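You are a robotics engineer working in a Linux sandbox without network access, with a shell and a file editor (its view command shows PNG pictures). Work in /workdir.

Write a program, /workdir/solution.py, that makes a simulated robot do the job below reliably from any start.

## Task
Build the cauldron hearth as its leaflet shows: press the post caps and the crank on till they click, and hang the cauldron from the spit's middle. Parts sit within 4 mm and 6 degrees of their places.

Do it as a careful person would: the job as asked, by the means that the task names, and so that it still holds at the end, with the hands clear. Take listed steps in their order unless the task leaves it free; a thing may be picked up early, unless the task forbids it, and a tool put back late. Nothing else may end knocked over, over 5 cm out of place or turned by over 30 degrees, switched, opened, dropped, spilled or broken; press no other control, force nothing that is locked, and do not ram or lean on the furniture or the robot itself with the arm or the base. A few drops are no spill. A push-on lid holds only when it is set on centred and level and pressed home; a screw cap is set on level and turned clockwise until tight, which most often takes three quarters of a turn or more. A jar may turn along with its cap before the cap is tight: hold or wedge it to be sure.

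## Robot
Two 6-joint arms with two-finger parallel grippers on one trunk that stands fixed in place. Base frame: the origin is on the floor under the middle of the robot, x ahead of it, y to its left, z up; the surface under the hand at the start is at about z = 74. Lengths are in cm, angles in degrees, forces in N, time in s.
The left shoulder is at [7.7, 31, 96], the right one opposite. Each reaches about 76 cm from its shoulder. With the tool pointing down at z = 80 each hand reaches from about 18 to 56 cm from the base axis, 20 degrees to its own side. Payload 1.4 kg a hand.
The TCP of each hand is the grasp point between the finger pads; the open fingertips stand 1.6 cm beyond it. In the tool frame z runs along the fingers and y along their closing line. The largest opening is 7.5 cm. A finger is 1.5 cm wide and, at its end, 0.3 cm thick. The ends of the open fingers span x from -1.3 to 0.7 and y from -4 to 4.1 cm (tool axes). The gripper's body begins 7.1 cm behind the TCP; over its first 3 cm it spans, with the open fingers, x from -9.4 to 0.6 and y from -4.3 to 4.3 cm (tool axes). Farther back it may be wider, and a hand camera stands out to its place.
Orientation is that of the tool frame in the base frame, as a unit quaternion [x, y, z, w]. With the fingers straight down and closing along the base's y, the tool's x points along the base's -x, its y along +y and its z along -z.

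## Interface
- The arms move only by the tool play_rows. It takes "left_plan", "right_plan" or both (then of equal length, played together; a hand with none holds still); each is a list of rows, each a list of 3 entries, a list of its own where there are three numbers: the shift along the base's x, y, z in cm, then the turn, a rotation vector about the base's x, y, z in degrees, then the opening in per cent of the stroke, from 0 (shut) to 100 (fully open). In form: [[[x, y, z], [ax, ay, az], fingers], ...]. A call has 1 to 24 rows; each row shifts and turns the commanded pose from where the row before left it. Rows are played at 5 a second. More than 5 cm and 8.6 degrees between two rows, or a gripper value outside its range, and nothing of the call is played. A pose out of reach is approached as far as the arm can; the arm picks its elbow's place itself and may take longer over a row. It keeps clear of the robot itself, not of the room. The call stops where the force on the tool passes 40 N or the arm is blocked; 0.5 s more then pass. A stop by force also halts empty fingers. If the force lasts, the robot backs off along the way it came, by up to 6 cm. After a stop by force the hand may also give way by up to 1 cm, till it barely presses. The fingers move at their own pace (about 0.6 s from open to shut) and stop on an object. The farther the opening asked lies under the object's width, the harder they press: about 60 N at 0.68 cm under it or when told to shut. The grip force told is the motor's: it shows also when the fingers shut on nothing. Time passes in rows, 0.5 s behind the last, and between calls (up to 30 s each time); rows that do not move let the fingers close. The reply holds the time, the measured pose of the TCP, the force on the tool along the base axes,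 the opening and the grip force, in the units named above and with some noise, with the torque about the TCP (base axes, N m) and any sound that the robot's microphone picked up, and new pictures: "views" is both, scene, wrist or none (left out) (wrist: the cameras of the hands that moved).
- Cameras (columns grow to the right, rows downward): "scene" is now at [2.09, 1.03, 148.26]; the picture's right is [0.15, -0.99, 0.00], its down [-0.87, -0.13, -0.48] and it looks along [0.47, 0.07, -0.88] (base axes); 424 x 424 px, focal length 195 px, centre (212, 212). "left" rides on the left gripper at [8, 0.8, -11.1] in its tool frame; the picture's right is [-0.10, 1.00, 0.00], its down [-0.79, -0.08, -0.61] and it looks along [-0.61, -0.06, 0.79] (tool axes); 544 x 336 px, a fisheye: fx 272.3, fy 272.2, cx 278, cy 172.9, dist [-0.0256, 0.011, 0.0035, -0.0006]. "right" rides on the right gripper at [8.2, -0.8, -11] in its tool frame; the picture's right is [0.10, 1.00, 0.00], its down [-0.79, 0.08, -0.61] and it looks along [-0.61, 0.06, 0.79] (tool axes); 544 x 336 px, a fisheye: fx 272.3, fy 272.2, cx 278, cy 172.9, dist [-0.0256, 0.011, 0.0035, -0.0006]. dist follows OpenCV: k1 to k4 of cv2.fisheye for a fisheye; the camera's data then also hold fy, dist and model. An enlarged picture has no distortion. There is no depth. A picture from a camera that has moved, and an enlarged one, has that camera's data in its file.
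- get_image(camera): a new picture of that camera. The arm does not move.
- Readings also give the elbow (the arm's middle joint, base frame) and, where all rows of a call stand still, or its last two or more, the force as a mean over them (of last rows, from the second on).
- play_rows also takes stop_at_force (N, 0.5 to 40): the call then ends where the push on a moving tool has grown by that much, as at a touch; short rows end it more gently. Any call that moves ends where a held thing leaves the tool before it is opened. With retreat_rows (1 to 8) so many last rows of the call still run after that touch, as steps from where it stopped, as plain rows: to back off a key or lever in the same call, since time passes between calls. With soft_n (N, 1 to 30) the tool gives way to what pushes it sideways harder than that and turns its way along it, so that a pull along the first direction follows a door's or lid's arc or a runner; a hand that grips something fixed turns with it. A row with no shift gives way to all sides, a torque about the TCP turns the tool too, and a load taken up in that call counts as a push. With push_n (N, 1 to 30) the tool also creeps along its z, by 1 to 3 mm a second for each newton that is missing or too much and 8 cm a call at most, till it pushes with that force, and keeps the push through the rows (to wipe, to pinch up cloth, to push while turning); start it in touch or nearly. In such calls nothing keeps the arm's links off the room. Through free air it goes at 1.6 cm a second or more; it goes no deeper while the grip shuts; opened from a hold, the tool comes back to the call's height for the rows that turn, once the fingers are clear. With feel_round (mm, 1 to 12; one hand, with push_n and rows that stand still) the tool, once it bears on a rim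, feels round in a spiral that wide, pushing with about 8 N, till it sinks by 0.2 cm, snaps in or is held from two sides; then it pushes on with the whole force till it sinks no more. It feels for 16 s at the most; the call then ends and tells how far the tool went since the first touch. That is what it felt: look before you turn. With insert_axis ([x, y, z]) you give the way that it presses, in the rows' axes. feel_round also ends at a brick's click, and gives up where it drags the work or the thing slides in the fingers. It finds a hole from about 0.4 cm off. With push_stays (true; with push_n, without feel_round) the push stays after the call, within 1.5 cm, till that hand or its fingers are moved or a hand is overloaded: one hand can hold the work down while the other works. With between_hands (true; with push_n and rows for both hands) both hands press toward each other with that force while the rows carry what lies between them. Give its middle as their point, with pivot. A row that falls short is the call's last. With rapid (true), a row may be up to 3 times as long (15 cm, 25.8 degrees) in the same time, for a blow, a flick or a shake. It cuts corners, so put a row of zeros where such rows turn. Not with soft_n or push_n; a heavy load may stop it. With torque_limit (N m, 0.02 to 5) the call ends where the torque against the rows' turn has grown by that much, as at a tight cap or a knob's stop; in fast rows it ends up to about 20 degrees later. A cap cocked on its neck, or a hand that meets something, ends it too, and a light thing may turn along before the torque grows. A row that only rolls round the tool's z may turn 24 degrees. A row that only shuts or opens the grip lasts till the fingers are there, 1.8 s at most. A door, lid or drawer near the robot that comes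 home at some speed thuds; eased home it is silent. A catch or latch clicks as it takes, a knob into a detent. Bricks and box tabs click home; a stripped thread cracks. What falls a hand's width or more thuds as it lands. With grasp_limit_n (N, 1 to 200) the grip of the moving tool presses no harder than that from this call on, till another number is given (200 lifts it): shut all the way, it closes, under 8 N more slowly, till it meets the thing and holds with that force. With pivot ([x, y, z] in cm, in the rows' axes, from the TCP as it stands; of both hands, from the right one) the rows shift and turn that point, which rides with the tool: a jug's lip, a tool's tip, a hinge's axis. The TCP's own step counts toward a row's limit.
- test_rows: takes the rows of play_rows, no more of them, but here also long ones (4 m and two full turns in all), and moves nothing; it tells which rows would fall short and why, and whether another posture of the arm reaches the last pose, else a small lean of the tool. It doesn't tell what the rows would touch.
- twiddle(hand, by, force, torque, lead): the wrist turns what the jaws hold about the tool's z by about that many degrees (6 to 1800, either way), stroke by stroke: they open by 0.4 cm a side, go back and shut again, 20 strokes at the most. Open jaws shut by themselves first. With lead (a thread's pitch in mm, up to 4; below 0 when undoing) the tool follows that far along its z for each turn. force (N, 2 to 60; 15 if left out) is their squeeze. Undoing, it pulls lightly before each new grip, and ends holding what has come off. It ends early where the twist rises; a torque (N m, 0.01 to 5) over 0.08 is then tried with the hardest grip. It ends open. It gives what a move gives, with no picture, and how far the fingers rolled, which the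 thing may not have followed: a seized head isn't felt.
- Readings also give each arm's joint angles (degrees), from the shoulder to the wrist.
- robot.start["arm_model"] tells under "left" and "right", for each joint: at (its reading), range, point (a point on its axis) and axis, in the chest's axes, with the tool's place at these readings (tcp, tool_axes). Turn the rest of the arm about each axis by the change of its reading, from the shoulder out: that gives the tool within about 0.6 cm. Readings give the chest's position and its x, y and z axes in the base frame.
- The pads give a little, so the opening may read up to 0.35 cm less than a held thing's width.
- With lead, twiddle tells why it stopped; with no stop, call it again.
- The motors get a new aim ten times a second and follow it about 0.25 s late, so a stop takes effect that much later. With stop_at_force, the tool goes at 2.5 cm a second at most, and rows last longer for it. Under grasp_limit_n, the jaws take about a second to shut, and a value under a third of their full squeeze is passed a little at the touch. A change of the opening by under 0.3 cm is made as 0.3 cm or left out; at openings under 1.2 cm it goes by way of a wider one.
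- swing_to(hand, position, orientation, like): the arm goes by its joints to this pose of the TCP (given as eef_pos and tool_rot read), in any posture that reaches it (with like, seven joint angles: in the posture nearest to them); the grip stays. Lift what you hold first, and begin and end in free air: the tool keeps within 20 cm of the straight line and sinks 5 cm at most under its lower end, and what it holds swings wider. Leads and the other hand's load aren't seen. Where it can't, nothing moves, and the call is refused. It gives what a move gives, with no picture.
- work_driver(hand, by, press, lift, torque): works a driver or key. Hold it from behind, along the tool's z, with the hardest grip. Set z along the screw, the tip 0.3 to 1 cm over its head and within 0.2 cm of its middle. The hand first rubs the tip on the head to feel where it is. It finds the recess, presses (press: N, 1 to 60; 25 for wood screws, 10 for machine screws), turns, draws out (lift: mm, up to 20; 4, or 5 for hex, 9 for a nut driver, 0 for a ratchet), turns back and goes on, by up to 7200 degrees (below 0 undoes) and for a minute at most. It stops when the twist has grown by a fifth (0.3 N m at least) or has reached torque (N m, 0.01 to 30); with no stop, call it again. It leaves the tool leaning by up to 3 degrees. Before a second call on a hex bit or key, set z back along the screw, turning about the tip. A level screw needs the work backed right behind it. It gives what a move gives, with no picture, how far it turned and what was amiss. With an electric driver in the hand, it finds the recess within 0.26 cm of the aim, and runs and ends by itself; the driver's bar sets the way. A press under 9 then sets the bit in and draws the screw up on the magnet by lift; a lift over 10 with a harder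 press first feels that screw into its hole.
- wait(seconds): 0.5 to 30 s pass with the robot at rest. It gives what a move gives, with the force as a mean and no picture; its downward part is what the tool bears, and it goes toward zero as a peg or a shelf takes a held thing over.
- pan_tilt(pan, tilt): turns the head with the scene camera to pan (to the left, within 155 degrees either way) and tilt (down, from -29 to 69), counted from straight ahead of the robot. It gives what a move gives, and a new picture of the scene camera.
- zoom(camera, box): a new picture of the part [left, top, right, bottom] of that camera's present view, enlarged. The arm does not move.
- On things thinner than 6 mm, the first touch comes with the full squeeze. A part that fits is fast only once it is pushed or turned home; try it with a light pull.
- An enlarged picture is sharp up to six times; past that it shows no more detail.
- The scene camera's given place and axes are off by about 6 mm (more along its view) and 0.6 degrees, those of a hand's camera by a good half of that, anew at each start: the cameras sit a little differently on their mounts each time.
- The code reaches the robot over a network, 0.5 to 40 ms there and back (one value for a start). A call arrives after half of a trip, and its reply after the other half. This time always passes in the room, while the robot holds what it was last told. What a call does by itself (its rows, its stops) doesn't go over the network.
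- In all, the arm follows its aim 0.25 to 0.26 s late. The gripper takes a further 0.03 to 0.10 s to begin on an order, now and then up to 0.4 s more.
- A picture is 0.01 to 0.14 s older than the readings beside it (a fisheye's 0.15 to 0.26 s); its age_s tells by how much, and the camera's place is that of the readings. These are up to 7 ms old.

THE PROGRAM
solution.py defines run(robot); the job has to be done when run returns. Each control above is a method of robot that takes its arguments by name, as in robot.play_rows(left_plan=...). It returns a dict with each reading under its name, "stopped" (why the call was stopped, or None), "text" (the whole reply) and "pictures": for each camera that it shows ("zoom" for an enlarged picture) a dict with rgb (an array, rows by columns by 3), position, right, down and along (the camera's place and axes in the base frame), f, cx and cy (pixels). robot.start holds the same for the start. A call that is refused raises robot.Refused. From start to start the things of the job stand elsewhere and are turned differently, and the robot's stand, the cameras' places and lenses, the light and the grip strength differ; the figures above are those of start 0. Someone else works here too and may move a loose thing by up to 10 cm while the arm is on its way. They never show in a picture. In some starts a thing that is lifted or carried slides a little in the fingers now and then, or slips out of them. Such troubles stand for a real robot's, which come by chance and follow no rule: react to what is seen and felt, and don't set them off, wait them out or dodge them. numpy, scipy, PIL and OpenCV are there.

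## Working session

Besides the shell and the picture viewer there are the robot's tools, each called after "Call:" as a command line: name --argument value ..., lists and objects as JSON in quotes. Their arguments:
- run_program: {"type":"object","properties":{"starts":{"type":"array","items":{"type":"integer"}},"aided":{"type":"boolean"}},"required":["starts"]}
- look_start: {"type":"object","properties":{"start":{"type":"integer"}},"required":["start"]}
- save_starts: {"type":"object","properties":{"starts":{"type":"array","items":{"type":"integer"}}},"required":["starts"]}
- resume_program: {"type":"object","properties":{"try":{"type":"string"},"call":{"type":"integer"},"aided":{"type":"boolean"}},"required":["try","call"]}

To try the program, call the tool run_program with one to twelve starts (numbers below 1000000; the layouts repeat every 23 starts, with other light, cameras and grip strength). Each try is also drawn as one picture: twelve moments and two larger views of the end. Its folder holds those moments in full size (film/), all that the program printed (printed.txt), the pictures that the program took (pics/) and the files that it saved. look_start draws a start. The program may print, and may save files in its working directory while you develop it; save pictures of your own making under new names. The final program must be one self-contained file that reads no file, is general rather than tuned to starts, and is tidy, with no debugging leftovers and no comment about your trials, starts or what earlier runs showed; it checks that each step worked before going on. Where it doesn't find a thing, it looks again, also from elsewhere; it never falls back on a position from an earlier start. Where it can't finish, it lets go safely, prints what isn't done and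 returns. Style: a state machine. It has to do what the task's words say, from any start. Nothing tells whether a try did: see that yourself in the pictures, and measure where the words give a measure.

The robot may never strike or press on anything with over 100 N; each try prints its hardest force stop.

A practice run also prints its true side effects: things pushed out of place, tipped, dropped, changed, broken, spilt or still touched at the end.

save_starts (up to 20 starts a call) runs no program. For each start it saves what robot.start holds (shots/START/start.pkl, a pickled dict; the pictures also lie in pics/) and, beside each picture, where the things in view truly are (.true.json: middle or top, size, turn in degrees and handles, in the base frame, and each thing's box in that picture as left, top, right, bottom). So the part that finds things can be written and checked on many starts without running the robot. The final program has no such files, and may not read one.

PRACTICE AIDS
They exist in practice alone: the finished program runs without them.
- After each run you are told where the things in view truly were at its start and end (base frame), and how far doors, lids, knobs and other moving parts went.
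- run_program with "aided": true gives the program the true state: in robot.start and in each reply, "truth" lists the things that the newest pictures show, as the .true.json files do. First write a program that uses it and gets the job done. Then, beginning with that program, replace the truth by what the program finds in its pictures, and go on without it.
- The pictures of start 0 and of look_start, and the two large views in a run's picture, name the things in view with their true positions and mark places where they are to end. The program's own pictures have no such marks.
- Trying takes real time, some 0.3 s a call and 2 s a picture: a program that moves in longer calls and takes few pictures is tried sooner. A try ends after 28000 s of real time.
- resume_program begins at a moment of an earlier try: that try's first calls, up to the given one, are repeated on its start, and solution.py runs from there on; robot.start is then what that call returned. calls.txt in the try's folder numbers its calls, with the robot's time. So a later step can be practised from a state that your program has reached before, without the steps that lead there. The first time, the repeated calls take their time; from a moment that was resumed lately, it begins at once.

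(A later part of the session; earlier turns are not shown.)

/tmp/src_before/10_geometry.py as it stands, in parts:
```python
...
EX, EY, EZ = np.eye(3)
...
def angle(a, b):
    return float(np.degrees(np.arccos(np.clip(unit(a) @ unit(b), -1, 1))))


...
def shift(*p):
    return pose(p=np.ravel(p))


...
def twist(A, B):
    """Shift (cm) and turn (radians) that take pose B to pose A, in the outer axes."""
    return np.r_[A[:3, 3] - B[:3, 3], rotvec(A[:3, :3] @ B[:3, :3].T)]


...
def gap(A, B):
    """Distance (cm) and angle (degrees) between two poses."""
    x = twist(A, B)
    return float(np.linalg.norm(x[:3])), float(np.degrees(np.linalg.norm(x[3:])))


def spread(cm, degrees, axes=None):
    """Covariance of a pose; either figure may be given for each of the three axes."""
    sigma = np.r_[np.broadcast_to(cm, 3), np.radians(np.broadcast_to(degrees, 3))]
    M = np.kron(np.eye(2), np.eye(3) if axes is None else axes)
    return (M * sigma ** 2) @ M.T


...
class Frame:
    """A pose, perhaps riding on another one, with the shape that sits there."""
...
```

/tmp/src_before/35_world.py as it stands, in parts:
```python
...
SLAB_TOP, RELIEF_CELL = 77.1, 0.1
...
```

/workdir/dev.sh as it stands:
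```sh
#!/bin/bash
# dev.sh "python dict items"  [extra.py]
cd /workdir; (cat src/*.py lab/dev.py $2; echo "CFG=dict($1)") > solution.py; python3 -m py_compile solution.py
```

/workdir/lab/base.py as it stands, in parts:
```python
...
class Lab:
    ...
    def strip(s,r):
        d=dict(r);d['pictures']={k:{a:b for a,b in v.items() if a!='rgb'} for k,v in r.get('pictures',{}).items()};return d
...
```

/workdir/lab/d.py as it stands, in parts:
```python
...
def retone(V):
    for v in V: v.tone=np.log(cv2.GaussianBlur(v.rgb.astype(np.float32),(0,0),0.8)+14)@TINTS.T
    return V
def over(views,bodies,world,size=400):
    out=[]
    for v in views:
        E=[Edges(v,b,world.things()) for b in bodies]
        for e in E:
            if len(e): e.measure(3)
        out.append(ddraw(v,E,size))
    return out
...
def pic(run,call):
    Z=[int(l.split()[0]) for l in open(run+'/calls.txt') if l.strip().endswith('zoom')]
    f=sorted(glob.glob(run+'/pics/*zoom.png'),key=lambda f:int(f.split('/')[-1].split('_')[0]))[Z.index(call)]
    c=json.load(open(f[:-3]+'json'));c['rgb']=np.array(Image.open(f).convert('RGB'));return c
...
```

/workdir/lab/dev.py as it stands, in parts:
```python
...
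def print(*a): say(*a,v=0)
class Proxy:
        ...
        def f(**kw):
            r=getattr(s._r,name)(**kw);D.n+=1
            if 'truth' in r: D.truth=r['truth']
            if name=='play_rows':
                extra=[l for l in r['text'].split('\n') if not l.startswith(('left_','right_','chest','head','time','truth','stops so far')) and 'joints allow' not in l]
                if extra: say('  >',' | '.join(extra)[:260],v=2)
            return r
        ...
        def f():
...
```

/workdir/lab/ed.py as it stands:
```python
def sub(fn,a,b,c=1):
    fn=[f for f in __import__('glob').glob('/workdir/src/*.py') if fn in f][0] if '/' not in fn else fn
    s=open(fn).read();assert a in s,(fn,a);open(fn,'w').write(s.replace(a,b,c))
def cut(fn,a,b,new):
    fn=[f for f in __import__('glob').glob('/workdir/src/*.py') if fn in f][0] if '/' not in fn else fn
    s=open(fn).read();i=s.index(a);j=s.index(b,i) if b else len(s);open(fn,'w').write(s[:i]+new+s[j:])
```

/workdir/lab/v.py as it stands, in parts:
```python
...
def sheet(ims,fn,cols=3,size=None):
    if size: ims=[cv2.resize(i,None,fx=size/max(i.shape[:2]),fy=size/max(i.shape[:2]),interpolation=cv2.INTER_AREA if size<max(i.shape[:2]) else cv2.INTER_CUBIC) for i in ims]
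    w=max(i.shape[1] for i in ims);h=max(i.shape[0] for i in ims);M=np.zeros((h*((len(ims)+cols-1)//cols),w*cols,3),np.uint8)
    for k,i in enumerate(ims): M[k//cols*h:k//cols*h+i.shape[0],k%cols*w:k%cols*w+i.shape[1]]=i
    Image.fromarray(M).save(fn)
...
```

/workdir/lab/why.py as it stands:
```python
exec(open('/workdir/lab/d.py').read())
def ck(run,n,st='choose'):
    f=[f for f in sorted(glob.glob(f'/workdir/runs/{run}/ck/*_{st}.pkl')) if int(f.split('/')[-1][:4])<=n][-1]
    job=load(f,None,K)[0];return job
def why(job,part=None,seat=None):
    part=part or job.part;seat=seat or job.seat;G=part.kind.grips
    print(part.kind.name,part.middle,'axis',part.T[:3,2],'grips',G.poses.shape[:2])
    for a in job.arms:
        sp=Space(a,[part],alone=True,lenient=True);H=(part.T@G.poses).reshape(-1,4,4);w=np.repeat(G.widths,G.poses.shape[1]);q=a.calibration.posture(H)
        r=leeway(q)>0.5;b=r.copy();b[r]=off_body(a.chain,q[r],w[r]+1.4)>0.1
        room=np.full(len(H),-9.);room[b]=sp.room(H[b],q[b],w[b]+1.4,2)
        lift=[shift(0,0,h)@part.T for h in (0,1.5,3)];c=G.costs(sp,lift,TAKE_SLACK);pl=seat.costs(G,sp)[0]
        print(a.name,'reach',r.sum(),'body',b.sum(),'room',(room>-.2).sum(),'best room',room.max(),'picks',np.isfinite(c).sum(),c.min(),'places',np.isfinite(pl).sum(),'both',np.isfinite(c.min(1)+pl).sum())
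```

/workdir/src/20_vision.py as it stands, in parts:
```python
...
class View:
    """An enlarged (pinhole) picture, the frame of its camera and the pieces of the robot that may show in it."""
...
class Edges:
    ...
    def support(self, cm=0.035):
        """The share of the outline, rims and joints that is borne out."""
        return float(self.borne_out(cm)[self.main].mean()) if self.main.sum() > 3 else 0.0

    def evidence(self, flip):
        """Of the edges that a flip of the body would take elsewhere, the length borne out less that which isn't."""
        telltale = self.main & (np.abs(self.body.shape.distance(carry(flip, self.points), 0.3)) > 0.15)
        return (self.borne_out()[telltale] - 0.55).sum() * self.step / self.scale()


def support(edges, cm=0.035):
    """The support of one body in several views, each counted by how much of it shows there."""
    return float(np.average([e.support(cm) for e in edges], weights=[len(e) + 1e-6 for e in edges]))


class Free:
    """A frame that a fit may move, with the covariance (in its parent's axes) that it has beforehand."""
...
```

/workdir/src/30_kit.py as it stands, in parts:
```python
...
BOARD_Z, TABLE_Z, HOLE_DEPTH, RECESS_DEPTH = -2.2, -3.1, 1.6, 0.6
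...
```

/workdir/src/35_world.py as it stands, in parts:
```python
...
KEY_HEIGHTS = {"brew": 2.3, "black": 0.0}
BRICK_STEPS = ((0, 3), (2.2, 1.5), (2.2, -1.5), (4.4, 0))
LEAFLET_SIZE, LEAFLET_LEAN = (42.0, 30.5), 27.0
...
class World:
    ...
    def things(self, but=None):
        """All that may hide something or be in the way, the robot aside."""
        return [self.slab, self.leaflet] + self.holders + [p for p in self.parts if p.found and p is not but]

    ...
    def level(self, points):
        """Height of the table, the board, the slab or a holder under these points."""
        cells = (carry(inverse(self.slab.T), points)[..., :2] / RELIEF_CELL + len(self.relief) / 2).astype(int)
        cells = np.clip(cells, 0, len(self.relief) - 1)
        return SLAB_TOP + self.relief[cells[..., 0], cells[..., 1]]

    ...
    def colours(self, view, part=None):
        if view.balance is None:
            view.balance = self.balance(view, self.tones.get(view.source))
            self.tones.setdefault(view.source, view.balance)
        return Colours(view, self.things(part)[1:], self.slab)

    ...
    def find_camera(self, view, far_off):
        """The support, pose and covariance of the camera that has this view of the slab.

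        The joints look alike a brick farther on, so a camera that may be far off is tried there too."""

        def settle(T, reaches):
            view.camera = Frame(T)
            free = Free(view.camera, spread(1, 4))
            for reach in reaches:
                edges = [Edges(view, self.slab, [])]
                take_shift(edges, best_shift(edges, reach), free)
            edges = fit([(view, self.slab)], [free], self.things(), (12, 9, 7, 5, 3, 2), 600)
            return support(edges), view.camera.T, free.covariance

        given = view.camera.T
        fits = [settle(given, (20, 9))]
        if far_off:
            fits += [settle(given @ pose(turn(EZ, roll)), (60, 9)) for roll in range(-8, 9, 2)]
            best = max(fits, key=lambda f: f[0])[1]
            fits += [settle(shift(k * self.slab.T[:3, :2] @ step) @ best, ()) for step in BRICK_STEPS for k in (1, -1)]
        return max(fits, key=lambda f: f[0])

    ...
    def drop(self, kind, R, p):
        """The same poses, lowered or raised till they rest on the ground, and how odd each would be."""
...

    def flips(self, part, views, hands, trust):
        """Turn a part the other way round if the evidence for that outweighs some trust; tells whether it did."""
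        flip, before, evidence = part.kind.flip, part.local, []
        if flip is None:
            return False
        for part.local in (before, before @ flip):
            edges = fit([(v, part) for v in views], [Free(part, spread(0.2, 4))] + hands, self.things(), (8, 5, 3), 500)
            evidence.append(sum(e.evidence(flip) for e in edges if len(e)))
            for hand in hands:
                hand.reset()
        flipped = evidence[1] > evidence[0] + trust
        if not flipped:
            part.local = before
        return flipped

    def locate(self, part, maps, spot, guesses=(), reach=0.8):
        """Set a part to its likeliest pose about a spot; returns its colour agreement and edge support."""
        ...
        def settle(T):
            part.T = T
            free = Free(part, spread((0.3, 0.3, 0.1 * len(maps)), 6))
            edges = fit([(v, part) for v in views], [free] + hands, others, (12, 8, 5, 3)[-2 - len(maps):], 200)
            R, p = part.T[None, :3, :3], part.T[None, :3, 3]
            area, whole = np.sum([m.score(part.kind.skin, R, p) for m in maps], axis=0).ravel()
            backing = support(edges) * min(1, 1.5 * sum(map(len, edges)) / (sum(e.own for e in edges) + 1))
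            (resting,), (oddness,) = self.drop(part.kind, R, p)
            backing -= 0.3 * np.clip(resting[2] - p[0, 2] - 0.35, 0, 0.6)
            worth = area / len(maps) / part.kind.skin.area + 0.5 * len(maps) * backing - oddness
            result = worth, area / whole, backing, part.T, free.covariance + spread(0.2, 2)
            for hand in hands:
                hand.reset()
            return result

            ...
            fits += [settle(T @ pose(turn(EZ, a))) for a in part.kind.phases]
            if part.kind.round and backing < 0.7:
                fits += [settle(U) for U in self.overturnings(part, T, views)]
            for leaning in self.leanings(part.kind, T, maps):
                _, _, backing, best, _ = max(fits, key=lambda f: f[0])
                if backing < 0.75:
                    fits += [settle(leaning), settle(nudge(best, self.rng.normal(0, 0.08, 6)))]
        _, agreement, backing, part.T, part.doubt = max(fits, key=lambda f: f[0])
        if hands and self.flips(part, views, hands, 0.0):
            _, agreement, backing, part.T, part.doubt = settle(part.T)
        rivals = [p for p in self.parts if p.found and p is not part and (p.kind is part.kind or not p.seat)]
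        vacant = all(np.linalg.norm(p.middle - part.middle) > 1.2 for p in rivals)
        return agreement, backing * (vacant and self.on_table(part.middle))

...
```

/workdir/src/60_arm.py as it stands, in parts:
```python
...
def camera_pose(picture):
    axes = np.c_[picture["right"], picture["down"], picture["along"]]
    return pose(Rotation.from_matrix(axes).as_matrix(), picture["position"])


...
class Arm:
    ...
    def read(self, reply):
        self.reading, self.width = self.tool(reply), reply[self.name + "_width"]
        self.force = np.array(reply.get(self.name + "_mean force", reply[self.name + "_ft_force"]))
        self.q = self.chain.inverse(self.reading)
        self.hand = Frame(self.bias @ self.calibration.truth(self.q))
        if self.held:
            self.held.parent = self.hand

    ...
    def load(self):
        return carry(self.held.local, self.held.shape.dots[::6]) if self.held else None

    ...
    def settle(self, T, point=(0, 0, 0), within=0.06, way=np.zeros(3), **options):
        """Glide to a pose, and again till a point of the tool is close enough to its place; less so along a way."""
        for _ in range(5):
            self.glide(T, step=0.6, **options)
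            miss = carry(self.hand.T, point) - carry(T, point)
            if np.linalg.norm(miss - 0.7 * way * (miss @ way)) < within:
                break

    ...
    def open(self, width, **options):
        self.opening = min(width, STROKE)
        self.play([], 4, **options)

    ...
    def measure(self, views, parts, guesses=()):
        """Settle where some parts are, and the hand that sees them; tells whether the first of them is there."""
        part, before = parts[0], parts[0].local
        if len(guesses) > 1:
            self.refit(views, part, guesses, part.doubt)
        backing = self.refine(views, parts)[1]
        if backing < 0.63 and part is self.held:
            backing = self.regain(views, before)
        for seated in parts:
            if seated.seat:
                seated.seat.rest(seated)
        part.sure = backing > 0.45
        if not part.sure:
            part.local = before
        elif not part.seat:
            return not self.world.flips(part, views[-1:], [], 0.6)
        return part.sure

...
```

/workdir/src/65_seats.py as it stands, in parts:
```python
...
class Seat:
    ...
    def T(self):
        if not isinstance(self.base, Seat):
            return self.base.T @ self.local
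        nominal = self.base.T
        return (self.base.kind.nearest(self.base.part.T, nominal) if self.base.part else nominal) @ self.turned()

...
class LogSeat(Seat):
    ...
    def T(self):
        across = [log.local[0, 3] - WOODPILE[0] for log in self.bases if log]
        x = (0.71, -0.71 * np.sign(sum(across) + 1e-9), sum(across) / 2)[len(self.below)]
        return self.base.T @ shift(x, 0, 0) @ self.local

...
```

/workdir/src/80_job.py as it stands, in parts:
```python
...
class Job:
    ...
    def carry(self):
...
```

```bash
cd /workdir; cat > /tmp/c3.py <<'EOF'
import pickle,numpy as np
R=pickle.load(open('/tmp/flip0.pkl','rb'))+pickle.load(open('/tmp/flip1.pkl','rb'))
R.sort(key=lambda x:x[0])
for name in ('cap','post','cauldron'):
    r=[x for x in R if x[1]==name]
    ds=np.array([x[4][0][0]-x[4][1][0] for x in r]);de=np.array([x[4][0][1]-x[4][1][1] for x in r])
    c=de+6*ds
    print(name,' '.join('%s/%s:%.1f(%.2f)'%(r[i][0][1:3]+r[i][0][9:11],r[i][0][-4:],c[i],r[i][3]) for i in range(len(r)) if c[i]<-0.05))
EOF
python3 /tmp/c3.py
```

```text
cap 3370/0568:-0.6(0.75) 3370/0574:-0.9(0.57) 3370/0576:-0.2(0.63) 3370/0583:-0.3(0.63) 3370/0586:-0.6(0.54) 3370/0590:-3.3(0.59) 3370/0592:-3.4(0.57) 3370/0603:-2.7(0.69) 3370/0609:-2.7(0.65) 3370/0612:-2.7(0.65) 3370/0627:-2.8(0.64) 3370/0642:-2.7(0.64) 3370/0666:-2.6(0.65) 3370/0696:-2.7(0.65) 3370/0699:-2.8(0.65) 3370/0716:-2.7(0.65) 3370/0738:-2.7(0.65) 3370/0756:-2.7(0.65) 3370/0771:-2.7(0.65) 3370/0789:-2.6(0.65) 3370/0795:-2.6(0.64) 3370/0810:-2.8(0.64) 3370/0830:-3.0(0.65) 3370/0832:-2.5(0.65)
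post 3256/0435:-0.1(0.95) 3270/0118:-0.1(0.96) 3270/0620:-0.8(0.63) 3270/0622:-1.0(0.62) 3270/0628:-1.3(0.77) 3270/0630:-1.3(0.78) 3270/0633:-1.0(0.83) 3270/0635:-0.5(0.93) 3270/0645:-0.6(0.81) 3270/0654:-0.3(0.90) 3270/0666:-0.5(0.86) 3275/0431:-0.1(0.96) 3370/0114:-0.1(0.97) 3370/0116:-0.1(0.96) 3370/0425:-0.2(0.92) 3372/0342:-0.1(0.99) 3372/0371:-0.1(0.96)
cauldron 3251/0718:-0.3(0.82) 3251/0830:-0.2(0.82) 3251/0842:-0.1(0.79) 3251/0851:-0.1(0.85) 3251/0854:-0.6(0.85) 3255/0723:-0.3(0.75) 3351/0778:-0.4(0.84) 3351/0780:-1.5(0.79) 3351/0788:-1.6(0.82) 3351/0803:-1.3(0.80) 3351/0807:-1.0(0.67) 3351/0810:-1.3(0.85) 3351/0813:-0.6(0.83) 3351/0816:-0.4(0.84) 3351/0819:-0.1(0.86) 3351/0901:-0.7(0.74) 3351/0903:-0.4(0.69) 3351/0910:-0.7(0.82) 3351/0915:-0.4(0.86) 3351/0918:-0.5(0.81) 3351/0921:-0.5(0.83) 3351/0924:-0.3(0.82) 3351/0927:-0.1(0.81)
```

```bash
cd /workdir; cat > /tmp/e.py <<'EOF'
exec(open('/workdir/lab/ed.py').read())
sub('60_arm','self.world.flips(part, views[-1:], [], 0.6)','self.world.flips(part, views[-1:])')
sub('35_world','self.flips(part, views, hands, 0.0)','self.flips(part, views, hands)')
sub('35_world','''    def flips(self, part, views, hands, trust):
        """Turn a part the other way round if the evidence for that outweighs some trust; tells whether it did."""''','''    def flips(self, part, views, hands=()):
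        """Turn a part the other way round if the views clearly speak for that; tells whether it did."""''')
sub('35_world','''[Free(part, spread(0.2, 4))] + hands, self.things(), (8, 5, 3), 500)
            evidence.append(sum(e.evidence(flip) for e in edges if len(e)))''','''[Free(part, spread(0.2, 4)), *hands], self.things(), (8, 5, 3), 500)
            evidence.append(sum(e.evidence(flip) + 6 * e.support() for e in edges if len(e)))''')
sub('35_world','evidence[0] + trust','evidence[0] + 0.65')
EOF
python3 /tmp/e.py; cat > /tmp/c1.py <<'EOF'
exec(open('/workdir/lab/d.py').read())
import sys
for f in sorted(glob.glob('/workdir/runs/03[23]_*/loc/*.pkl'))[int(sys.argv[1])::2]:
  w,part,V,spot,t,off=load(f,None,K)
  if not t: continue
  part.shape=part.kind.shape;retone(V);maps=[w.colours(v,part) for v in V];r=w.locate(part,maps,spot)
  tilt=angle(part.T[:3,2],EZ);e=np.linalg.norm(part.middle+off-t['centre'])
  if r[1]<.6 or abs(tilt-t['tilt'])>8 or e>1: print(f[-24:-4],part.kind.name,np.array(r),round(tilt),t['tilt'],round(e,1),len(V))
EOF
(python3 /tmp/c1.py 0 & python3 /tmp/c1.py 1; wait) | sort
```

```text
0 032_start50/loc/0118 flame [0. 0.] 1 0 9.90 2
0 032_start51/loc/0729 cauldron [-1. 0.03] 102 93 9.20 2
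0 032_start51/loc/0740 cauldron [0.62 0.29] 114 93 5.20 2
0 032_start55/loc/0751 cauldron [-0.5 0.15] 120 18 22.30 2
0 032_start55/loc/0798 cauldron [0. 0.] 109 18 20.30 2
0 032_start55/loc/0817 cauldron [0. 0.] 89 18 22.10 2
0 032_start55/loc/0821 cauldron [0. 0.] 28 18 22.90 2
0 032_start55/loc/0859 cauldron [0.52 0.5] 18 18 0.10 2
0 032_start56/loc/0658 little gear [0.12 0.35] 72 90 0.90 2
0 032_start70/loc/1713 spit [0.45 0.52] 108 66 2.10 2
0 032_start75/loc/0213 log [0. 0.] 90 90 9.50 2
0 033_start51/loc/0564 little gear [0.17 0.34] 94 90 1.00 2
0 033_start51/loc/0583 little gear [0. 0.] 91 90 0.30 2
0 033_start51/loc/0600 little gear [0.16 0.38] 96 90 1.30 2
0 033_start51/loc/0617 little gear [0. 0.] 91 90 0.30 2
0 033_start51/loc/0634 little gear [0.21 0.28] 118 90 0.70 2
0 033_start51/loc/0651 little gear [0.12 0.35] 88 90 1.00 2
0 033_start51/loc/0841 cauldron [0. 0.] 2 77 18.10 2
0 033_start51/loc/0852 cauldron [0.59 0.31] 107 77 4.20 2
0 033_start51/loc/0855 cauldron [0.57 0.5] 86 77 0.80 3
0 033_start51/loc/0860 cauldron [0. 0.] 129 77 25.20 2
0 033_start51/loc/0896 cauldron [0.7 0.4] 104 77 1.20 2
0 033_start51/loc/0950 cauldron [-0.73 0.12] 2 0 16.80 2
0 033_start55/loc/0612 little gear [0.19 0.34] 60 90 0.60 2
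0 033_start55/loc/0628 little gear [0.16 0.5] 92 90 0.80 2
0 033_start55/loc/0671 little gear [0.07 0.46] 91 90 1.00 2
0 033_start55/loc/0688 little gear [0. 0.] 85 90 0.20 2
0 033_start55/loc/0706 little gear [0.11 0.48] 95 90 1.10 2
0 033_start70/loc/0982 little gear [0.21 0.46] 91 90 0.80 2
0 033_start77/loc/0056 toadstool [0.55 0.79] 0 0 2.90 2
0 033_start77/loc/0060 pumpkin [0.57 0.91] 123 122 2.90 2
0 033_start77/loc/0221 log [0.81 0.89] 90 90 3.10 2
0 033_start77/loc/0269 log [0.45 0.4] 93 112 1.10 2
```

```bash
cd /workdir; cat > /tmp/c1.py <<'EOF'
exec(open('/workdir/lab/d.py').read())
ims=[]
for run,n in (('033_start51',564),('033_start55',612),('033_start70',982),('032_start56',658)):
  w,part,V,spot,t,off=load('/workdir/runs/%s/loc/%04d.pkl'%(run,n),None,K)
  part.shape=part.kind.shape;retone(V);maps=[w.colours(v,part) for v in V];T=part.T
  r=w.locate(part,maps,spot,[T])
  print(n,np.array(r),part.middle+off-t['centre'],w.drop(part.kind,part.T[None,:3,:3],part.T[None,:3,3])[0]-part.T[:3,3])
  ims+=over(V,[part]+w.holders,w,350)
sheet(ims,'/tmp/o.png',4)
EOF
python3 /tmp/c1.py; grep -n "def holder_shapes" -A22 src/30_kit.py; grep inspect runs/033_start5[15]/full.txt | grep gear | head
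```

```text
0 564 [0.33 0.7] [-0.22 -0.06 -0.1] [[0. 0. 1.06]]
0 612 [0.35 0.71] [0.1 0.18 -0.12] [[0. 0. 1.11]]
0 982 [0.32 0.67] [0. 0.06 -0.02] [[0. 0. 1.01]]
0 658 [0.24 0.61] [0.03 -0.07 -0.27] [[0. 0. 1.26]]
33:def holder_shapes():
34-    """The stands and cradles on the board, and the brackets round the slab."""
35-    blocks = [(7.8, 30, 3.2, 2.4, 1.5), (7.8, 24.2, 2.4, 3.2, 1.5), (7, -18.4, 4.7, 1.9, 1.0),
36-              (7, -23.9, 6.2, 1.9, 1.0), (-13.3, -17.5, 2.1, 2.1, 1.2), (-12.8, -24, 2.1, 2.1, 1.2),
37-              (0.4, -30, 1.0, 2.0, 1.7), (-6.6, -30, 1.0, 2.0, 1.7)]
38-    blocks += [(7 * i, 11.5 * j, 2.4, 2.4, 1.0) for i in (1, -1) for j in (1, -1)]
39-    return [Shape([prism(rectangle(a, b, 0, (x, y)), (BOARD_Z, BOARD_Z + h), "holder")]) for x, y, a, b, h in blocks]
40-
41-
42-def bevelled(x, y, z, bevel, colour, centre=(0, 0)):
43-    """A block whose upper edges are chamfered."""
44-    layers = [(x, y, z[0]), (x, y, z[1] - bevel), (x - 2 * bevel, y - 2 * bevel, z[1])]
45-    return Solid(np.vstack([rectangle(*layer, centre) for layer in layers]), colour)
46-
47-
48-def flame_shape():
49-    return Shape([lathe([(1.7, 0), (1.785, 0.085), (1.785, 1.83), (1.635, 1.98)], "white", n=32),
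50-                  lathe([(0.28, 1.98), (0.47, 2.53), (0.28, 3.3), (0, 3.8)], "orange", n=12)])
51-
52-
53-def ring_shape():
54-    profile = [(0.63, 0), (1, 0.44), (1, 1.08), (0.6, 1.36)]
55-    stone = np.vstack([circle(r, z, 12) for r, z in profile]) * (0.5, 0.62, 1) + (2.42, 0, 0)
runs/033_start51/full.txt:564 inspect little gear True [0.33 0.87] [49.5 -22.2 76.6] e [-0.22 -0.06 -0.09] tilt 90.5/90 ray -0.1%
runs/033_start51/full.txt:583 inspect little gear True [0.27 0.87] [49.5 -22.1 76.6] e [-0.29 -0.01 -0.07] tilt 90.6/90 ray -0.6%
runs/033_start51/full.txt:600 inspect little gear True [0.26 0.87] [49.4 -22.1 76.6] e [-0.32 -0.08 -0.08] tilt 90.4/90 ray -0.3%
runs/033_start51/full.txt:617 inspect little gear True [0.28 0.87] [49.5 -22.2 76.6] e [-0.29 -0.05 -0.07] tilt 90.6/90 ray -0.6%
runs/033_start51/full.txt:634 inspect little gear True [0.23 0.88] [49.4 -22.2 76.6] e [-0.34 -0.02 -0.09] tilt 89.9/90 ray 0.4%
runs/033_start51/full.txt:651 inspect little gear True [0.2 0.87] [49.5 -22.2 76.6] e [-0.31 -0.03 -0.06] tilt 90.7/90 ray -0.7%
runs/033_start55/full.txt:612 inspect little gear True [0.33 0.78] [54.9 -9.9 76.6] e [0.12 0.11 -0.14] tilt 91.5/90 ray 0.8%
runs/033_start55/full.txt:628 inspect little gear True [0.31 0.88] [54.9 -9.9 76.7] e [0.13 0.06 -0.05] tilt 90.2/90 ray 0.6%
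runs/033_start55/full.txt:671 inspect little gear True [0.24 0.88] [54.6 -10. 76.6] e [0.1 0. -0.02] tilt 89.6/90 ray 0.4%
runs/033_start55/full.txt:688 inspect little gear True [0.16 0.68] [54.3 -10. 76.5] e [-0.08 -0.01 -0.2] tilt 84.9/90 ray 0.6%
```

```bash
cd /workdir; cat > /tmp/e.py <<'EOF'
exec(open('/workdir/lab/ed.py').read())
sub('35_world','''            (resting,), (oddness,) = self.drop(part.kind, R, p)
            backing -= 0.3 * np.clip(resting[2] - p[0, 2] - 0.35, 0, 0.6)
            worth = area / len(maps) / part.kind.skin.area + 0.5 * len(maps) * backing - oddness
''','''            points = carry(part.T, part.kind.skin.points)
            sunk = (np.minimum(self.level(points), SLAB_TOP + BOARD_Z) - points[:, 2]).max()
            backing -= 0.3 * np.clip(sunk - 0.35, 0, 0.6)
            oddness = self.drop(part.kind, R, p)[1][0]
            worth = area / len(maps) / part.kind.skin.area + 0.5 * len(maps) * backing - oddness
''')
EOF
python3 /tmp/e.py; python3 /tmp/c1.py; cat > /tmp/t6b.py <<'EOF'
exec(open('/workdir/lab/why.py').read())
import sys,time
for run in sys.argv[1:]:
  R='/workdir/runs/'+run
  job=ck(run,9999,'inspect');w=job.world
  Z=[int(l.split()[0]) for l in open(R+'/calls.txt') if l.strip().endswith('zoom')]
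  last=int(sorted(glob.glob(R+'/ck/*_inspect.pkl'))[0].split('/')[-1][:4]);out=[];seen={}
  for n in Z[6:]:
    if n>last: break
    c=pic(R,n)
    v=View('x',c,Frame(camera_pose(c)));g=v.camera.T;r=w.find_camera(v,True)
    out.append('%d(%.1f,%.0f)'%(100*r[0],*gap(g,r[1])))
  print(run,' '.join(out))
EOF
python3 /tmp/t6b.py 032_start50 033_start77; grep " cal " runs/032_start50/full.txt | cut -c1-120 | head -24
```

```text
0 564 [0.33 0.87] [-0.21 -0.06 -0.11] [[0. 0. 1.06]]
0 612 [0.35 0.89] [0.1 0.18 -0.12] [[0. 0. 1.11]]
0 982 [0.32 0.84] [-0. 0.06 -0.02] [[0. 0. 1.01]]
0 658 [0.24 0.77] [0.05 -0.13 -0.29] [[0. 0. 1.28]]
0 032_start50 94(1.3,6) 92(1.8,6) 91(1.3,6) 90(2.0,6) 91(2.0,7) 92(1.5,5) 93(2.0,5) 20(1.3,3) 73(2.3,6) 86(2.0,6) 92(2.4,4) 46(1.9,2) 75(2.6,4) 47(1.9,2) 70(5.3,4) 72(5.2,4) 72(5.3,4) 48(4.3,4) 72(5.4,4) 70(5.3,4) 48(4.3,3) 72(5.3,4) 51(3.4,4) 71(5.2,4) 72(5.3,4) 72(5.3,4) 0(0.0,0) 96(0.4,0) 0(0.0,0) 0(0.0,0) 93(0.6,0) 0(0.0,0) 66(4.8,4) 93(2.4,4) 89(2.5,4) 91(2.8,4) 94(1.8,5) 69(3.1,4) 92(2.4,3) 92(2.5,3) 91(2.5,3) 91(2.7,4) 92(2.7,4) 72(5.3,5)
0 033_start77 93(0.5,4) 93(0.8,5) 91(1.1,4) 94(1.2,5) 94(0.7,3) 92(0.8,2) 90(0.7,4) 92(0.4,5) 91(0.9,3) 91(1.3,4) 94(1.7,4) 95(1.4,3) 94(1.1,4) 92(0.7,3) 93(1.6,4) 89(1.6,3) 93(1.4,4) 92(1.4,4) 89(1.7,3) 90(1.6,3)
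11 cal [25. 7. 127. 17. 75. -47.] [-0.63 1.11 0.23] [-2.7 -4.47 1.54]
13 cal [48. 28. 98. 48. 109. -77.] [-0.2 -0.42 -0.25] [-0.13 -0.44 0.29]
16 cal [16. 41. 75. 69. 75. 95.] [-0.39 -0.79 0.08] [-0.58 0.07 -0.3]
18 cal [20. 3. 133. 17. 82. 104.] [0.1 0.03 0.09] [-0.17 -0.1 0.15]
20 cal [48. 58. 50. 81. 124. 31.] [-0.13 0.11 -0.22] [-0.22 -0.22 0.14]
22 cal [16. 48. 63. 77. 57. -70.] [-0.14 -0.18 0.13] [0.16 -0.26 -0.19]
24 cal [16. 56. 53. 78. 57. -31.] [-0.15 -0.11 0.02] [0.16 -0.07 -0.24]
26 cal [ 41. 11. 137. 5. 98. -107.] [0.05 0.02 -0. ] [0.05 0.18 0.05]
28 cal [50. 20. 124. 15. 113. -81.] [0.09 0.03 0.03] [0.24 0.07 0.05]
30 cal [50. 17. 125. 18. 113. -81.] [-0. 0. 0.01] [-0.01 -0.02 -0. ]
78 cal [46. 21. 105. 20. 87. -29.] [2.19 1.21 -0.04] [-3.34 0.07 1.69]
80 cal [66. 30. 97. 33. 117. -60.] [0.04 -0.03 -0.26] [0.02 -0.31 -0.05]
83 cal [59. 50. 53. 68. 119. 80.] [-0.32 -0.48 -0.09] [-0.33 -0.88 0.17]
85 cal [35. 22. 115. 9. 79. 104.] [-0.42 0.21 -0.17] [-0.2 -0.35 0.07]
87 cal [31. 53. 55. 60. 57. -7.] [-0.16 0.35 0.11] [-0.15 -0.13 0.01]
89 cal [31. 53. 48. 76. 58. -86.] [-0.19 -0.07 0. ] [0.16 -0.24 -0.25]
91 cal [33. 53. 53. 71. 59. -83.] [-0.03 -0.08 0.01] [0. -0.1 -0.16]
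93 cal [59. 23. 114. 12. 106. -86.] [0.12 -0.07 -0.04] [-0.01 -0. -0.03]
95 cal [59. 19. 116. 14. 106. -87.] [0.05 -0.03 -0.01] [0. 0.07 -0.09]
97 cal [66. 52. 65. 55. 122. -37.] [0.11 0.03 -0.03] [-0.2 0.03 -0.09]
```

```bash
cd /workdir; cat > /tmp/t6c.py <<'EOF'
exec(open('/workdir/lab/why.py').read())
run='032_start50';R='/workdir/runs/'+run
job=ck(run,9999,'inspect');w=job.world
Z=[int(l.split()[0]) for l in open(R+'/calls.txt') if l.strip().endswith('zoom')]
ims=[]
for i in (14,15,17,22,33,36):
    n=Z[6+i];c=pic(R,n)
    v=View('x',c,Frame(camera_pose(c)));g=v.camera.T;r=w.find_camera(v,True);v.camera=Frame(r[1])
    print(n,r[0],twist(r[1],g)[:3],np.degrees(twist(r[1],g)[3:]),g[:3,3]-w.slab.T[:3,3])
    ims+=over([v],[w.slab],w,400)
sheet(ims,'/tmp/o.png',3)
EOF
python3 /tmp/t6c.py
```

```text
0 42 0.71 [1.54 5.08 -0.25] [-3.31 -0.39 1.74] [-4.43 -21.34 21.66]
0 44 0.72 [1.69 4.94 -0.19] [-3.33 -0.32 1.55] [-4.11 -19.59 19.73]
0 48 0.48 [1.77 3.96 -0.27] [-3.21 -0.2 1.56] [-3.46 -17.71 18.19]
0 58 0.52 [1.64 3.03 -0.26] [-3.14 -0.28 1.72] [-4.21 -20.34 20.67]
0 76 0.93 [1.96 1.46 0.01] [-3.53 -0.48 1.25] [-9.44 -21.28 14.91]
0 83 0.94 [1.51 -0.38 -0.88] [-4.04 0.8 2.14] [-20.09 6.52 17.52]
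```

View /tmp/o.png

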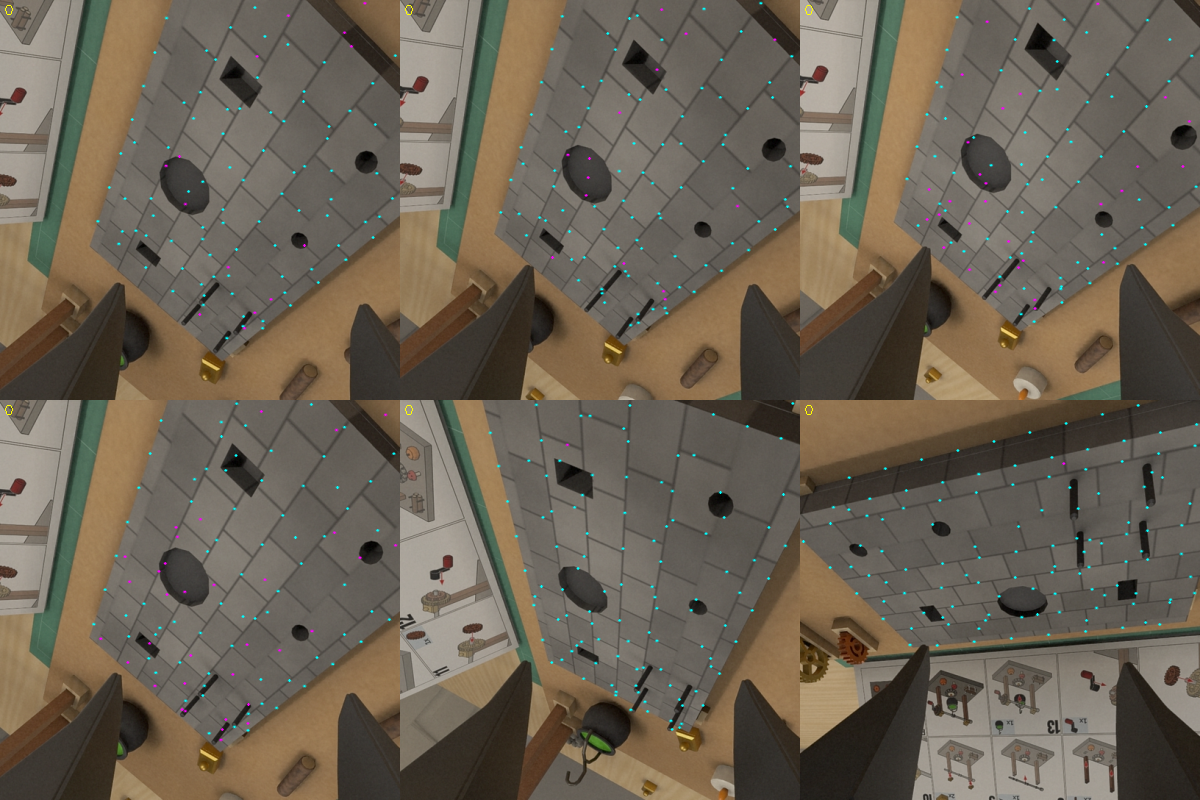

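```bash
cd /workdir; cat > /tmp/e.py <<'EOF'
exec(open('/workdir/lab/ed.py').read())
sub('35_world','''            best = max(fits, key=lambda f: f[0])[1]
            fits += [settle(shift(k * self.slab.T[:3, :2] @ step) @ best, ()) for step in BRICK_STEPS for k in (1, -1)]
''','''        for _ in range(3 * far_off):
            backing, best, _ = max(fits, key=lambda f: f[0])
            fits += [settle(shift(k * self.slab.T[:3, :2] @ step) @ best, ()) for step in BRICK_STEPS for k in (1, -1)]
            if max(f[0] for f in fits) < backing + 0.03:
                break
''')
sub('35_world','BRICK_STEPS = ((0, 3), (2.2, 1.5)','BRICK_STEPS = ((0, 1.5), (0, 3), (2.2, 0), (2.2, 1.5)')
EOF
python3 /tmp/e.py; time python3 /tmp/t6b.py 032_start50
```

```text
0 032_start50 94(1.3,6) 92(1.8,6) 91(1.3,6) 90(2.0,6) 91(2.0,7) 92(1.5,5) 93(2.0,5) 22(2.3,3) 88(2.0,6) 86(2.0,6) 92(2.4,4) 93(2.5,4) 75(2.6,4) 93(2.6,4) 93(2.6,4) 93(2.5,4) 93(2.5,4) 92(2.5,4) 93(2.6,4) 93(2.6,4) 93(2.5,4) 93(2.6,4) 93(2.6,4) 93(2.5,4) 93(2.5,4) 92(2.5,4) 0(0.0,0) 96(0.4,0) 0(0.0,0) 0(0.0,0) 93(0.6,0) 0(0.0,0) 91(2.4,4) 93(2.4,4) 89(2.5,4) 91(2.8,4) 94(1.8,5) 88(2.3,4) 92(2.4,3) 92(2.5,3) 91(2.5,3) 91(2.7,4) 92(2.7,4) 90(3.0,5)
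real	1m16.922s
user	1m13.121s
sys	0m3.522s
```

```bash
cd /workdir; ./dev.sh "v=0"; df -h /workdir | tail -1; du -sh runs
```

```text
/dev/vda        252G   35G   48G  42% /
33G	runs
```

Call:
run_program --starts '[92,93,94,95,96,97]' --aided true

```text
start 92: the program ran to its end; ended at 1533 s after 881 calls; force stops 0; side effects: none; picture: runs/034_start92/film.png
truly, at the start (base frame, cm): flame light middle [38.9, 18.5, 76.8], turned 100.0 degrees; fire ring middle [55.4, 43.7, 74.7], turned 94.0 degrees; forked post middle [56.1, 32.0, 83.0], turned -90.0 degrees; forked post middle [56.1, 26.2, 83.0], turned 0.0 degrees; spit bar middle [44.8, -28.0, 76.5], turned -90.0 degrees; big spit gear middle [55.3, -21.9, 77.4], turned 180.0 degrees; little spit gear middle [55.3, -16.4, 76.6], turned 180.0 degrees; hook cauldron middle [49.8, 20.9, 79.9], turned -131.0 degrees; fire log middle [34.5, 11.5, 75.6], turned 177.0 degrees; fire log middle [34.5, 2.0, 75.6], turned 177.0 degrees; fire log middle [34.5, -7.5, 75.6], turned 177.0 degrees; little pumpkin middle [34.0, -21.5, 77.2], turned -6.0 degrees; little toadstool middle [61.8, -28.7, 75.4], turned -86.0 degrees; post cap middle [32.5, 34.4, 76.0], turned -19.0 degrees; post cap middle [61.1, 27.2, 75.8], turned 142.0 degrees; spit crank middle [47.2, -19.0, 75.7], turned 0.0 degrees
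truly, at the end (base frame, cm): flame light middle [51.1, 2.0, 78.4], turned 142.0 degrees; fire ring middle [51.2, 1.9, 77.8], turned 45.0 degrees; forked post middle [51.1, -5.5, 83.6], turned -89.0 degrees; forked post middle [50.8, 9.5, 83.6], turned -90.0 degrees; spit bar middle [50.8, 1.6, 90.1], turned 2.0 degrees; big spit gear middle [51.2, -7.0, 90.0], turned 3.0 degrees; little spit gear middle [51.2, -7.9, 90.0], turned 2.0 degrees; hook cauldron middle [50.8, 2.0, 85.9], turned -89.0 degrees; fire log middle [44.6, 8.5, 77.8], turned 114.0 degrees; fire log middle [43.1, 8.5, 77.8], turned 0.0 degrees; fire log middle [43.9, 8.6, 78.9], turned 178.0 degrees; little pumpkin middle [43.8, -7.0, 77.8], turned 67.0 degrees; little toadstool middle [43.4, -1.0, 78.0], turned -113.0 degrees; post cap middle [51.1, -5.5, 91.9], turned -89.0 degrees; post cap middle [50.5, 9.5, 91.9], turned 90.0 degrees; spit crank middle [51.3, -10.4, 88.7], turned 9.0 degrees
710 setback: the crank doesn't sit right
881 the hearth is built

start 93: the program ran to its end; ended at 1674 s after 882 calls; force stops 0; side effects: none; picture: runs/034_start93/film.png
truly, at the start (base frame, cm): flame light middle [61.5, 23.1, 76.4], turned 106.0 degrees; fire ring middle [41.3, 40.8, 74.7], turned -39.0 degrees; forked post middle [56.1, 27.0, 83.0], turned -90.0 degrees; forked post middle [56.1, 21.2, 83.0], turned 0.0 degrees; spit bar middle [44.8, -33.0, 76.5], turned -90.0 degrees; big spit gear middle [55.3, -26.9, 77.4], turned 180.0 degrees; little spit gear middle [55.3, -21.4, 76.6], turned 180.0 degrees; hook cauldron middle [42.5, 23.7, 79.9], turned 179.0 degrees; fire log middle [34.5, 6.5, 75.6], turned 179.0 degrees; fire log middle [34.5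, -3.0, 75.6], turned 179.0 degrees; fire log middle [34.5, -12.5, 75.6], turned 179.0 degrees; little pumpkin middle [31.6, 14.0, 77.2], turned 121.0 degrees; little toadstool middle [40.7, -19.2, 77.4], turned -74.0 degrees; post cap middle [38.0, 30.9, 75.7], turned 130.0 degrees; post cap middle [29.2, 20.1, 75.6], turned -93.0 degrees; spit crank middle [47.2, -24.0, 75.7], turned 0.0 degrees
truly, at the end (base frame, cm): flame light middle [51.1, -3.0, 78.4], turned 62.0 degrees; fire ring middle [51.0, -3.0, 77.8], turned -15.0 degrees; forked post middle [51.1, 4.5, 83.6], turned -90.0 degrees; forked post middle [51.1, -10.5, 83.6], turned 90.0 degrees; spit bar middle [51.1, -3.3, 90.1], turned 0.0 degrees; big spit gear middle [51.2, -12.0, 90.0], turned -180.0 degrees; little spit gear middle [51.2, -12.9, 90.0], turned -180.0 degrees; hook cauldron middle [51.1, -2.8, 85.9], turned -90.0 degrees; fire log middle [44.7, 3.6, 77.8], turned 0.0 degrees; fire log middle [43.2, 3.5, 77.8], turned 5.0 degrees; fire log middle [43.9, 3.6, 78.9], turned 82.0 degrees; little pumpkin middle [43.9, -12.0, 77.8], turned 83.0 degrees; little toadstool middle [43.5, -6.0, 78.0], turned 3.0 degrees; post cap middle [51.1, -10.5, 91.9], turned 90.0 degrees; post cap middle [51.1, 4.5, 91.9], turned -90.0 degrees; spit crank middle [51.3, -15.3, 88.7], turned 2.0 degrees
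484 setback: the cap can't be put on as it is held
628 setback: stopped in row 1 (right hand): the force on the tool changed by as much as was asked; the commanded pose now lies on the row's line, as far along as the tool got
644 setback: the little gear can't be put on as it is held
882 the hearth is built

start 94: the program ran to its end; ended at 1761 s after 986 calls; force stops 0; side effects: none; picture: runs/034_start94/film.png
truly, at the start (base frame, cm): flame light middle [33.4, 23.5, 76.8], turned 179.0 degrees; fire ring middle [63.9, 41.0, 74.7], turned 42.0 degrees; forked post middle [56.1, 37.0, 83.0], turned -90.0 degrees; forked post middle [56.1, 31.2, 83.0], turned 0.0 degrees; spit bar middle [44.8, -23.0, 76.5], turned -90.0 degrees; big spit gear middle [55.3, -16.9, 77.4], turned 180.0 degrees; little spit gear middle [55.3, -11.4, 76.6], turned 180.0 degrees; hook cauldron middle [40.3, 26.7, 79.9], turned 78.0 degrees; fire log middle [34.5, 16.5, 75.6], turned 176.0 degrees; fire log middle [34.5, 7.0, 75.6], turned 176.0 degrees; fire log middle [34.5, -2.5, 75.6], turned 176.0 degrees; little pumpkin middle [32.8, -10.6, 77.2], turned -132.0 degrees; little toadstool middle [40.8, -17.8, 77.4], turned 93.0 degrees; post cap middle [42.0, 35.8, 76.0], turned 6.0 degrees; post cap middle [27.2, 29.5, 74.8], turned 171.0 degrees; spit crank middle [47.2, -14.0, 75.7], turned 0.0 degrees
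truly, at the end (base frame, cm): flame light middle [51.1, 7.0, 78.4], turned -132.0 degrees; fire ring middle [51.1, 6.9, 77.8], turned 59.0 degrees; forked post middle [51.1, -0.5, 83.6], turned -89.0 degrees; forked post middle [50.9, 14.5, 83.6], turned -90.0 degrees; spit bar middle [51.0, 6.7, 90.1], turned 11.0 degrees; big spit gear middle [51.2, -2.0, 90.0], turned -178.0 degrees; little spit gear middle [51.3, -2.8, 90.0], turned -178.0 degrees; hook cauldron middle [51.0, 7.1, 85.9], turned -89.0 degrees; fire log middle [43.2, 13.5, 77.8], turned 0.0 degrees; fire log middle [44.7, 13.4, 77.8], turned 180.0 degrees; fire log middle [43.9, 13.6, 78.9], turned 156.0 degrees; little pumpkin middle [43.9, -2.0, 77.8], turned -128.0 degrees; little toadstool middle [43.5, 4.0, 78.0], turned 104.0 degrees; post cap middle [50.7, 14.5, 91.9], turned -90.0 degrees; post cap middle [51.1, -0.5, 91.9], turned -88.0 degrees; spit crank middle [51.3, -5.3, 88.7], turned 8.0 degrees
554 setback: the cap can't be put on as it is held
642 setback: the cap hasn't clicked
717 setback: the little gear isn't where it was
785 setback: the little gear doesn't sit right
986 the hearth is built

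start 95: the program ran to its end; ended at 1323 s after 756 calls; force stops 0; side effects: none; picture: runs/034_start95/film.png
truly, at the start (base frame, cm): flame light middle [54.4, 20.9, 76.8], turned -25.0 degrees; fire ring middle [29.8, 44.9, 75.6], turned 95.0 degrees; forked post middle [51.1, 42.0, 83.0], turned -90.0 degrees; forked post middle [51.1, 36.2, 83.0], turned 0.0 degrees; spit bar middle [39.8, -18.0, 76.5], turned -90.0 degrees; big spit gear middle [50.3, -11.9, 77.4], turned 180.0 degrees; little spit gear middle [50.3, -6.4, 76.6], turned 180.0 degrees; hook cauldron middle [29.7, 29.2, 79.9], turned -87.0 degrees; fire log middle [29.5, 21.5, 75.6], turned 178.0 degrees; fire log middle [29.5, 12.0, 75.6], turned 178.0 degrees; fire log middle [29.5, 2.5, 75.6], turned 178.0 degrees; little pumpkin middle [30.4, -9.9, 77.2], turned -91.0 degrees; little toadstool middle [39.1, -14.2, 77.4], turned 7.0 degrees; post cap middle [54.6, 49.5, 75.1], turned 95.0 degrees; post cap middle [54.7, 37.6, 76.0], turned 114.0 degrees; spit crank middle [42.2, -9.0, 75.7], turned 0.0 degrees
truly, at the end (base frame, cm): flame light middle [46.1, 12.0, 78.4], turned -47.0 degrees; fire ring middle [46.2, 11.9, 77.8], turned -15.0 degrees; forked post middle [46.1, 4.5, 83.6], turned -90.0 degrees; forked post middle [46.1, 19.5, 83.6], turned -90.0 degrees; spit bar middle [46.1, 11.4, 90.1], turned 0.0 degrees; big spit gear middle [46.2, 2.7, 90.0], turned -180.0 degrees; little spit gear middle [46.2, 1.9, 90.0], turned -180.0 degrees; hook cauldron middle [46.1, 11.9, 85.9], turned -90.0 degrees; fire log middle [39.7, 18.5, 77.8], turned 119.0 degrees; fire log middle [38.2, 18.4, 77.8], turned 0.0 degrees; fire log middle [38.9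, 18.5, 78.9], turned 178.0 degrees; little pumpkin middle [38.9, 3.0, 77.8], turned -67.0 degrees; little toadstool middle [38.5, 9.0, 78.0], turned -14.0 degrees; post cap middle [46.1, 4.5, 91.9], turned 91.0 degrees; post cap middle [46.1, 19.5, 91.9], turned 90.0 degrees; spit crank middle [46.2, -0.6, 88.7], turned 178.0 degrees
675 setback: the cauldron can't be put on as it is held
679 setback: stopped in row 5 (left hand): the held thing left the tool; the commanded pose is now the measured one
756 the hearth is built

start 96: the program ran to its end; ended at 1349 s after 773 calls; force stops 0; side effects: none; picture: runs/034_start96/film.png
truly, at the start (base frame, cm): flame light middle [29.6, 27.9, 76.8], turned 130.0 degrees; fire ring middle [52.7, 45.9, 74.7], turned 58.0 degrees; forked post middle [51.1, 37.0, 83.0], turned -90.0 degrees; forked post middle [51.1, 31.2, 83.0], turned 0.0 degrees; spit bar middle [39.8, -23.0, 76.5], turned -90.0 degrees; big spit gear middle [50.3, -16.9, 77.4], turned 180.0 degrees; little spit gear middle [50.3, -11.4, 76.6], turned 180.0 degrees; hook cauldron middle [44.4, 27.7, 79.9], turned 103.0 degrees; fire log middle [29.5, 16.5, 75.6], turned 177.0 degrees; fire log middle [29.5, 7.0, 75.6], turned 177.0 degrees; fire log middle [29.5, -2.5, 75.6], turned 176.0 degrees; little pumpkin middle [26.3, -17.0, 77.2], turned 176.0 degrees; little toadstool middle [33.9, -16.7, 77.4], turned -113.0 degrees; post cap middle [37.5, 50.7, 75.1], turned 175.0 degrees; post cap middle [35.6, 23.4, 76.0], turned 20.0 degrees; spit crank middle [42.2, -14.0, 75.7], turned 0.0 degrees
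truly, at the end (base frame, cm): flame light middle [46.1, 7.0, 78.4], turned 35.0 degrees; fire ring middle [46.1, 6.8, 77.8], turned 0.0 degrees; forked post middle [46.1, -0.5, 83.6], turned -90.0 degrees; forked post middle [46.1, 14.5, 83.6], turned -90.0 degrees; spit bar middle [46.1, 6.7, 90.1], turned 0.0 degrees; big spit gear middle [46.2, -2.0, 90.0], turned -180.0 degrees; little spit gear middle [46.2, -2.8, 90.0], turned -180.0 degrees; hook cauldron middle [46.1, 7.1, 85.9], turned -91.0 degrees; fire log middle [39.7, 13.5, 77.8], turned 50.0 degrees; fire log middle [38.2, 13.5, 77.8], turned 0.0 degrees; fire log middle [38.9, 13.6, 78.9], turned -180.0 degrees; little pumpkin middle [38.9, -2.0, 77.8], turned -158.0 degrees; little toadstool middle [38.5, 4.0, 78.0], turned -30.0 degrees; post cap middle [46.1, -0.5, 91.9], turned 91.0 degrees; post cap middle [46.1, 14.5, 91.9], turned 88.0 degrees; spit crank middle [46.2, -5.4, 88.7], turned 179.0 degrees
773 the hearth is built

start 97: the program ran to its end; ended at 1312 s after 756 calls; force stops 0; side effects: none; picture: runs/034_start97/film.png
truly, at the start (base frame, cm): flame light middle [26.1, 23.4, 76.8], turned 44.0 degrees; fire ring middle [42.5, 35.3, 74.7], turned 5.0 degrees; forked post middle [51.1, 27.0, 83.0], turned -90.0 degrees; forked post middle [51.1, 21.2, 83.0], turned 0.0 degrees; spit bar middle [39.8, -33.0, 76.5], turned -90.0 degrees; big spit gear middle [50.3, -26.9, 77.4], turned 180.0 degrees; little spit gear middle [50.3, -21.4, 76.6], turned 180.0 degrees; hook cauldron middle [47.5, 14.0, 79.9], turned -166.0 degrees; fire log middle [29.5, 6.5, 75.6], turned 177.0 degrees; fire log middle [29.5, -3.0, 75.6], turned 177.0 degrees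; fire log middle [29.5, -12.5, 75.6], turned 176.0 degrees; little pumpkin middle [25.4, -23.6, 77.2], turned -148.0 degrees; little toadstool middle [32.7, -19.7, 77.4], turned -157.0 degrees; post cap middle [49.4, 36.6, 75.1], turned -77.0 degrees; post cap middle [35.7, 13.4, 76.0], turned 115.0 degrees; spit crank middle [42.2, -24.0, 75.7], turned 0.0 degrees
truly, at the end (base frame, cm): flame light middle [46.0, -3.0, 78.4], turned 115.0 degrees; fire ring middle [45.9, -3.0, 77.8], turned 15.0 degrees; forked post middle [46.1, -10.5, 83.6], turned -90.0 degrees; forked post middle [46.1, 4.5, 83.6], turned -90.0 degrees; spit bar middle [46.1, -3.3, 90.1], turned 0.0 degrees; big spit gear middle [46.1, -12.0, 90.0], turned -180.0 degrees; little spit gear middle [46.1, -12.8, 90.0], turned 180.0 degrees; hook cauldron middle [46.1, -3.0, 85.9], turned -90.0 degrees; fire log middle [39.6, 3.5, 77.8], turned 165.0 degrees; fire log middle [38.1, 3.5, 77.8], turned 0.0 degrees; fire log middle [38.9, 3.5, 78.9], turned 180.0 degrees; little pumpkin middle [38.8, -12.0, 77.8], turned 142.0 degrees; little toadstool middle [38.4, -6.0, 78.0], turned -90.0 degrees; post cap middle [46.1, -10.5, 91.9], turned -90.0 degrees; post cap middle [46.1, 4.5, 91.9], turned 90.0 degrees; spit crank middle [46.1, -15.3, 88.7], turned 179.0 degrees
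756 the hearth is built
```

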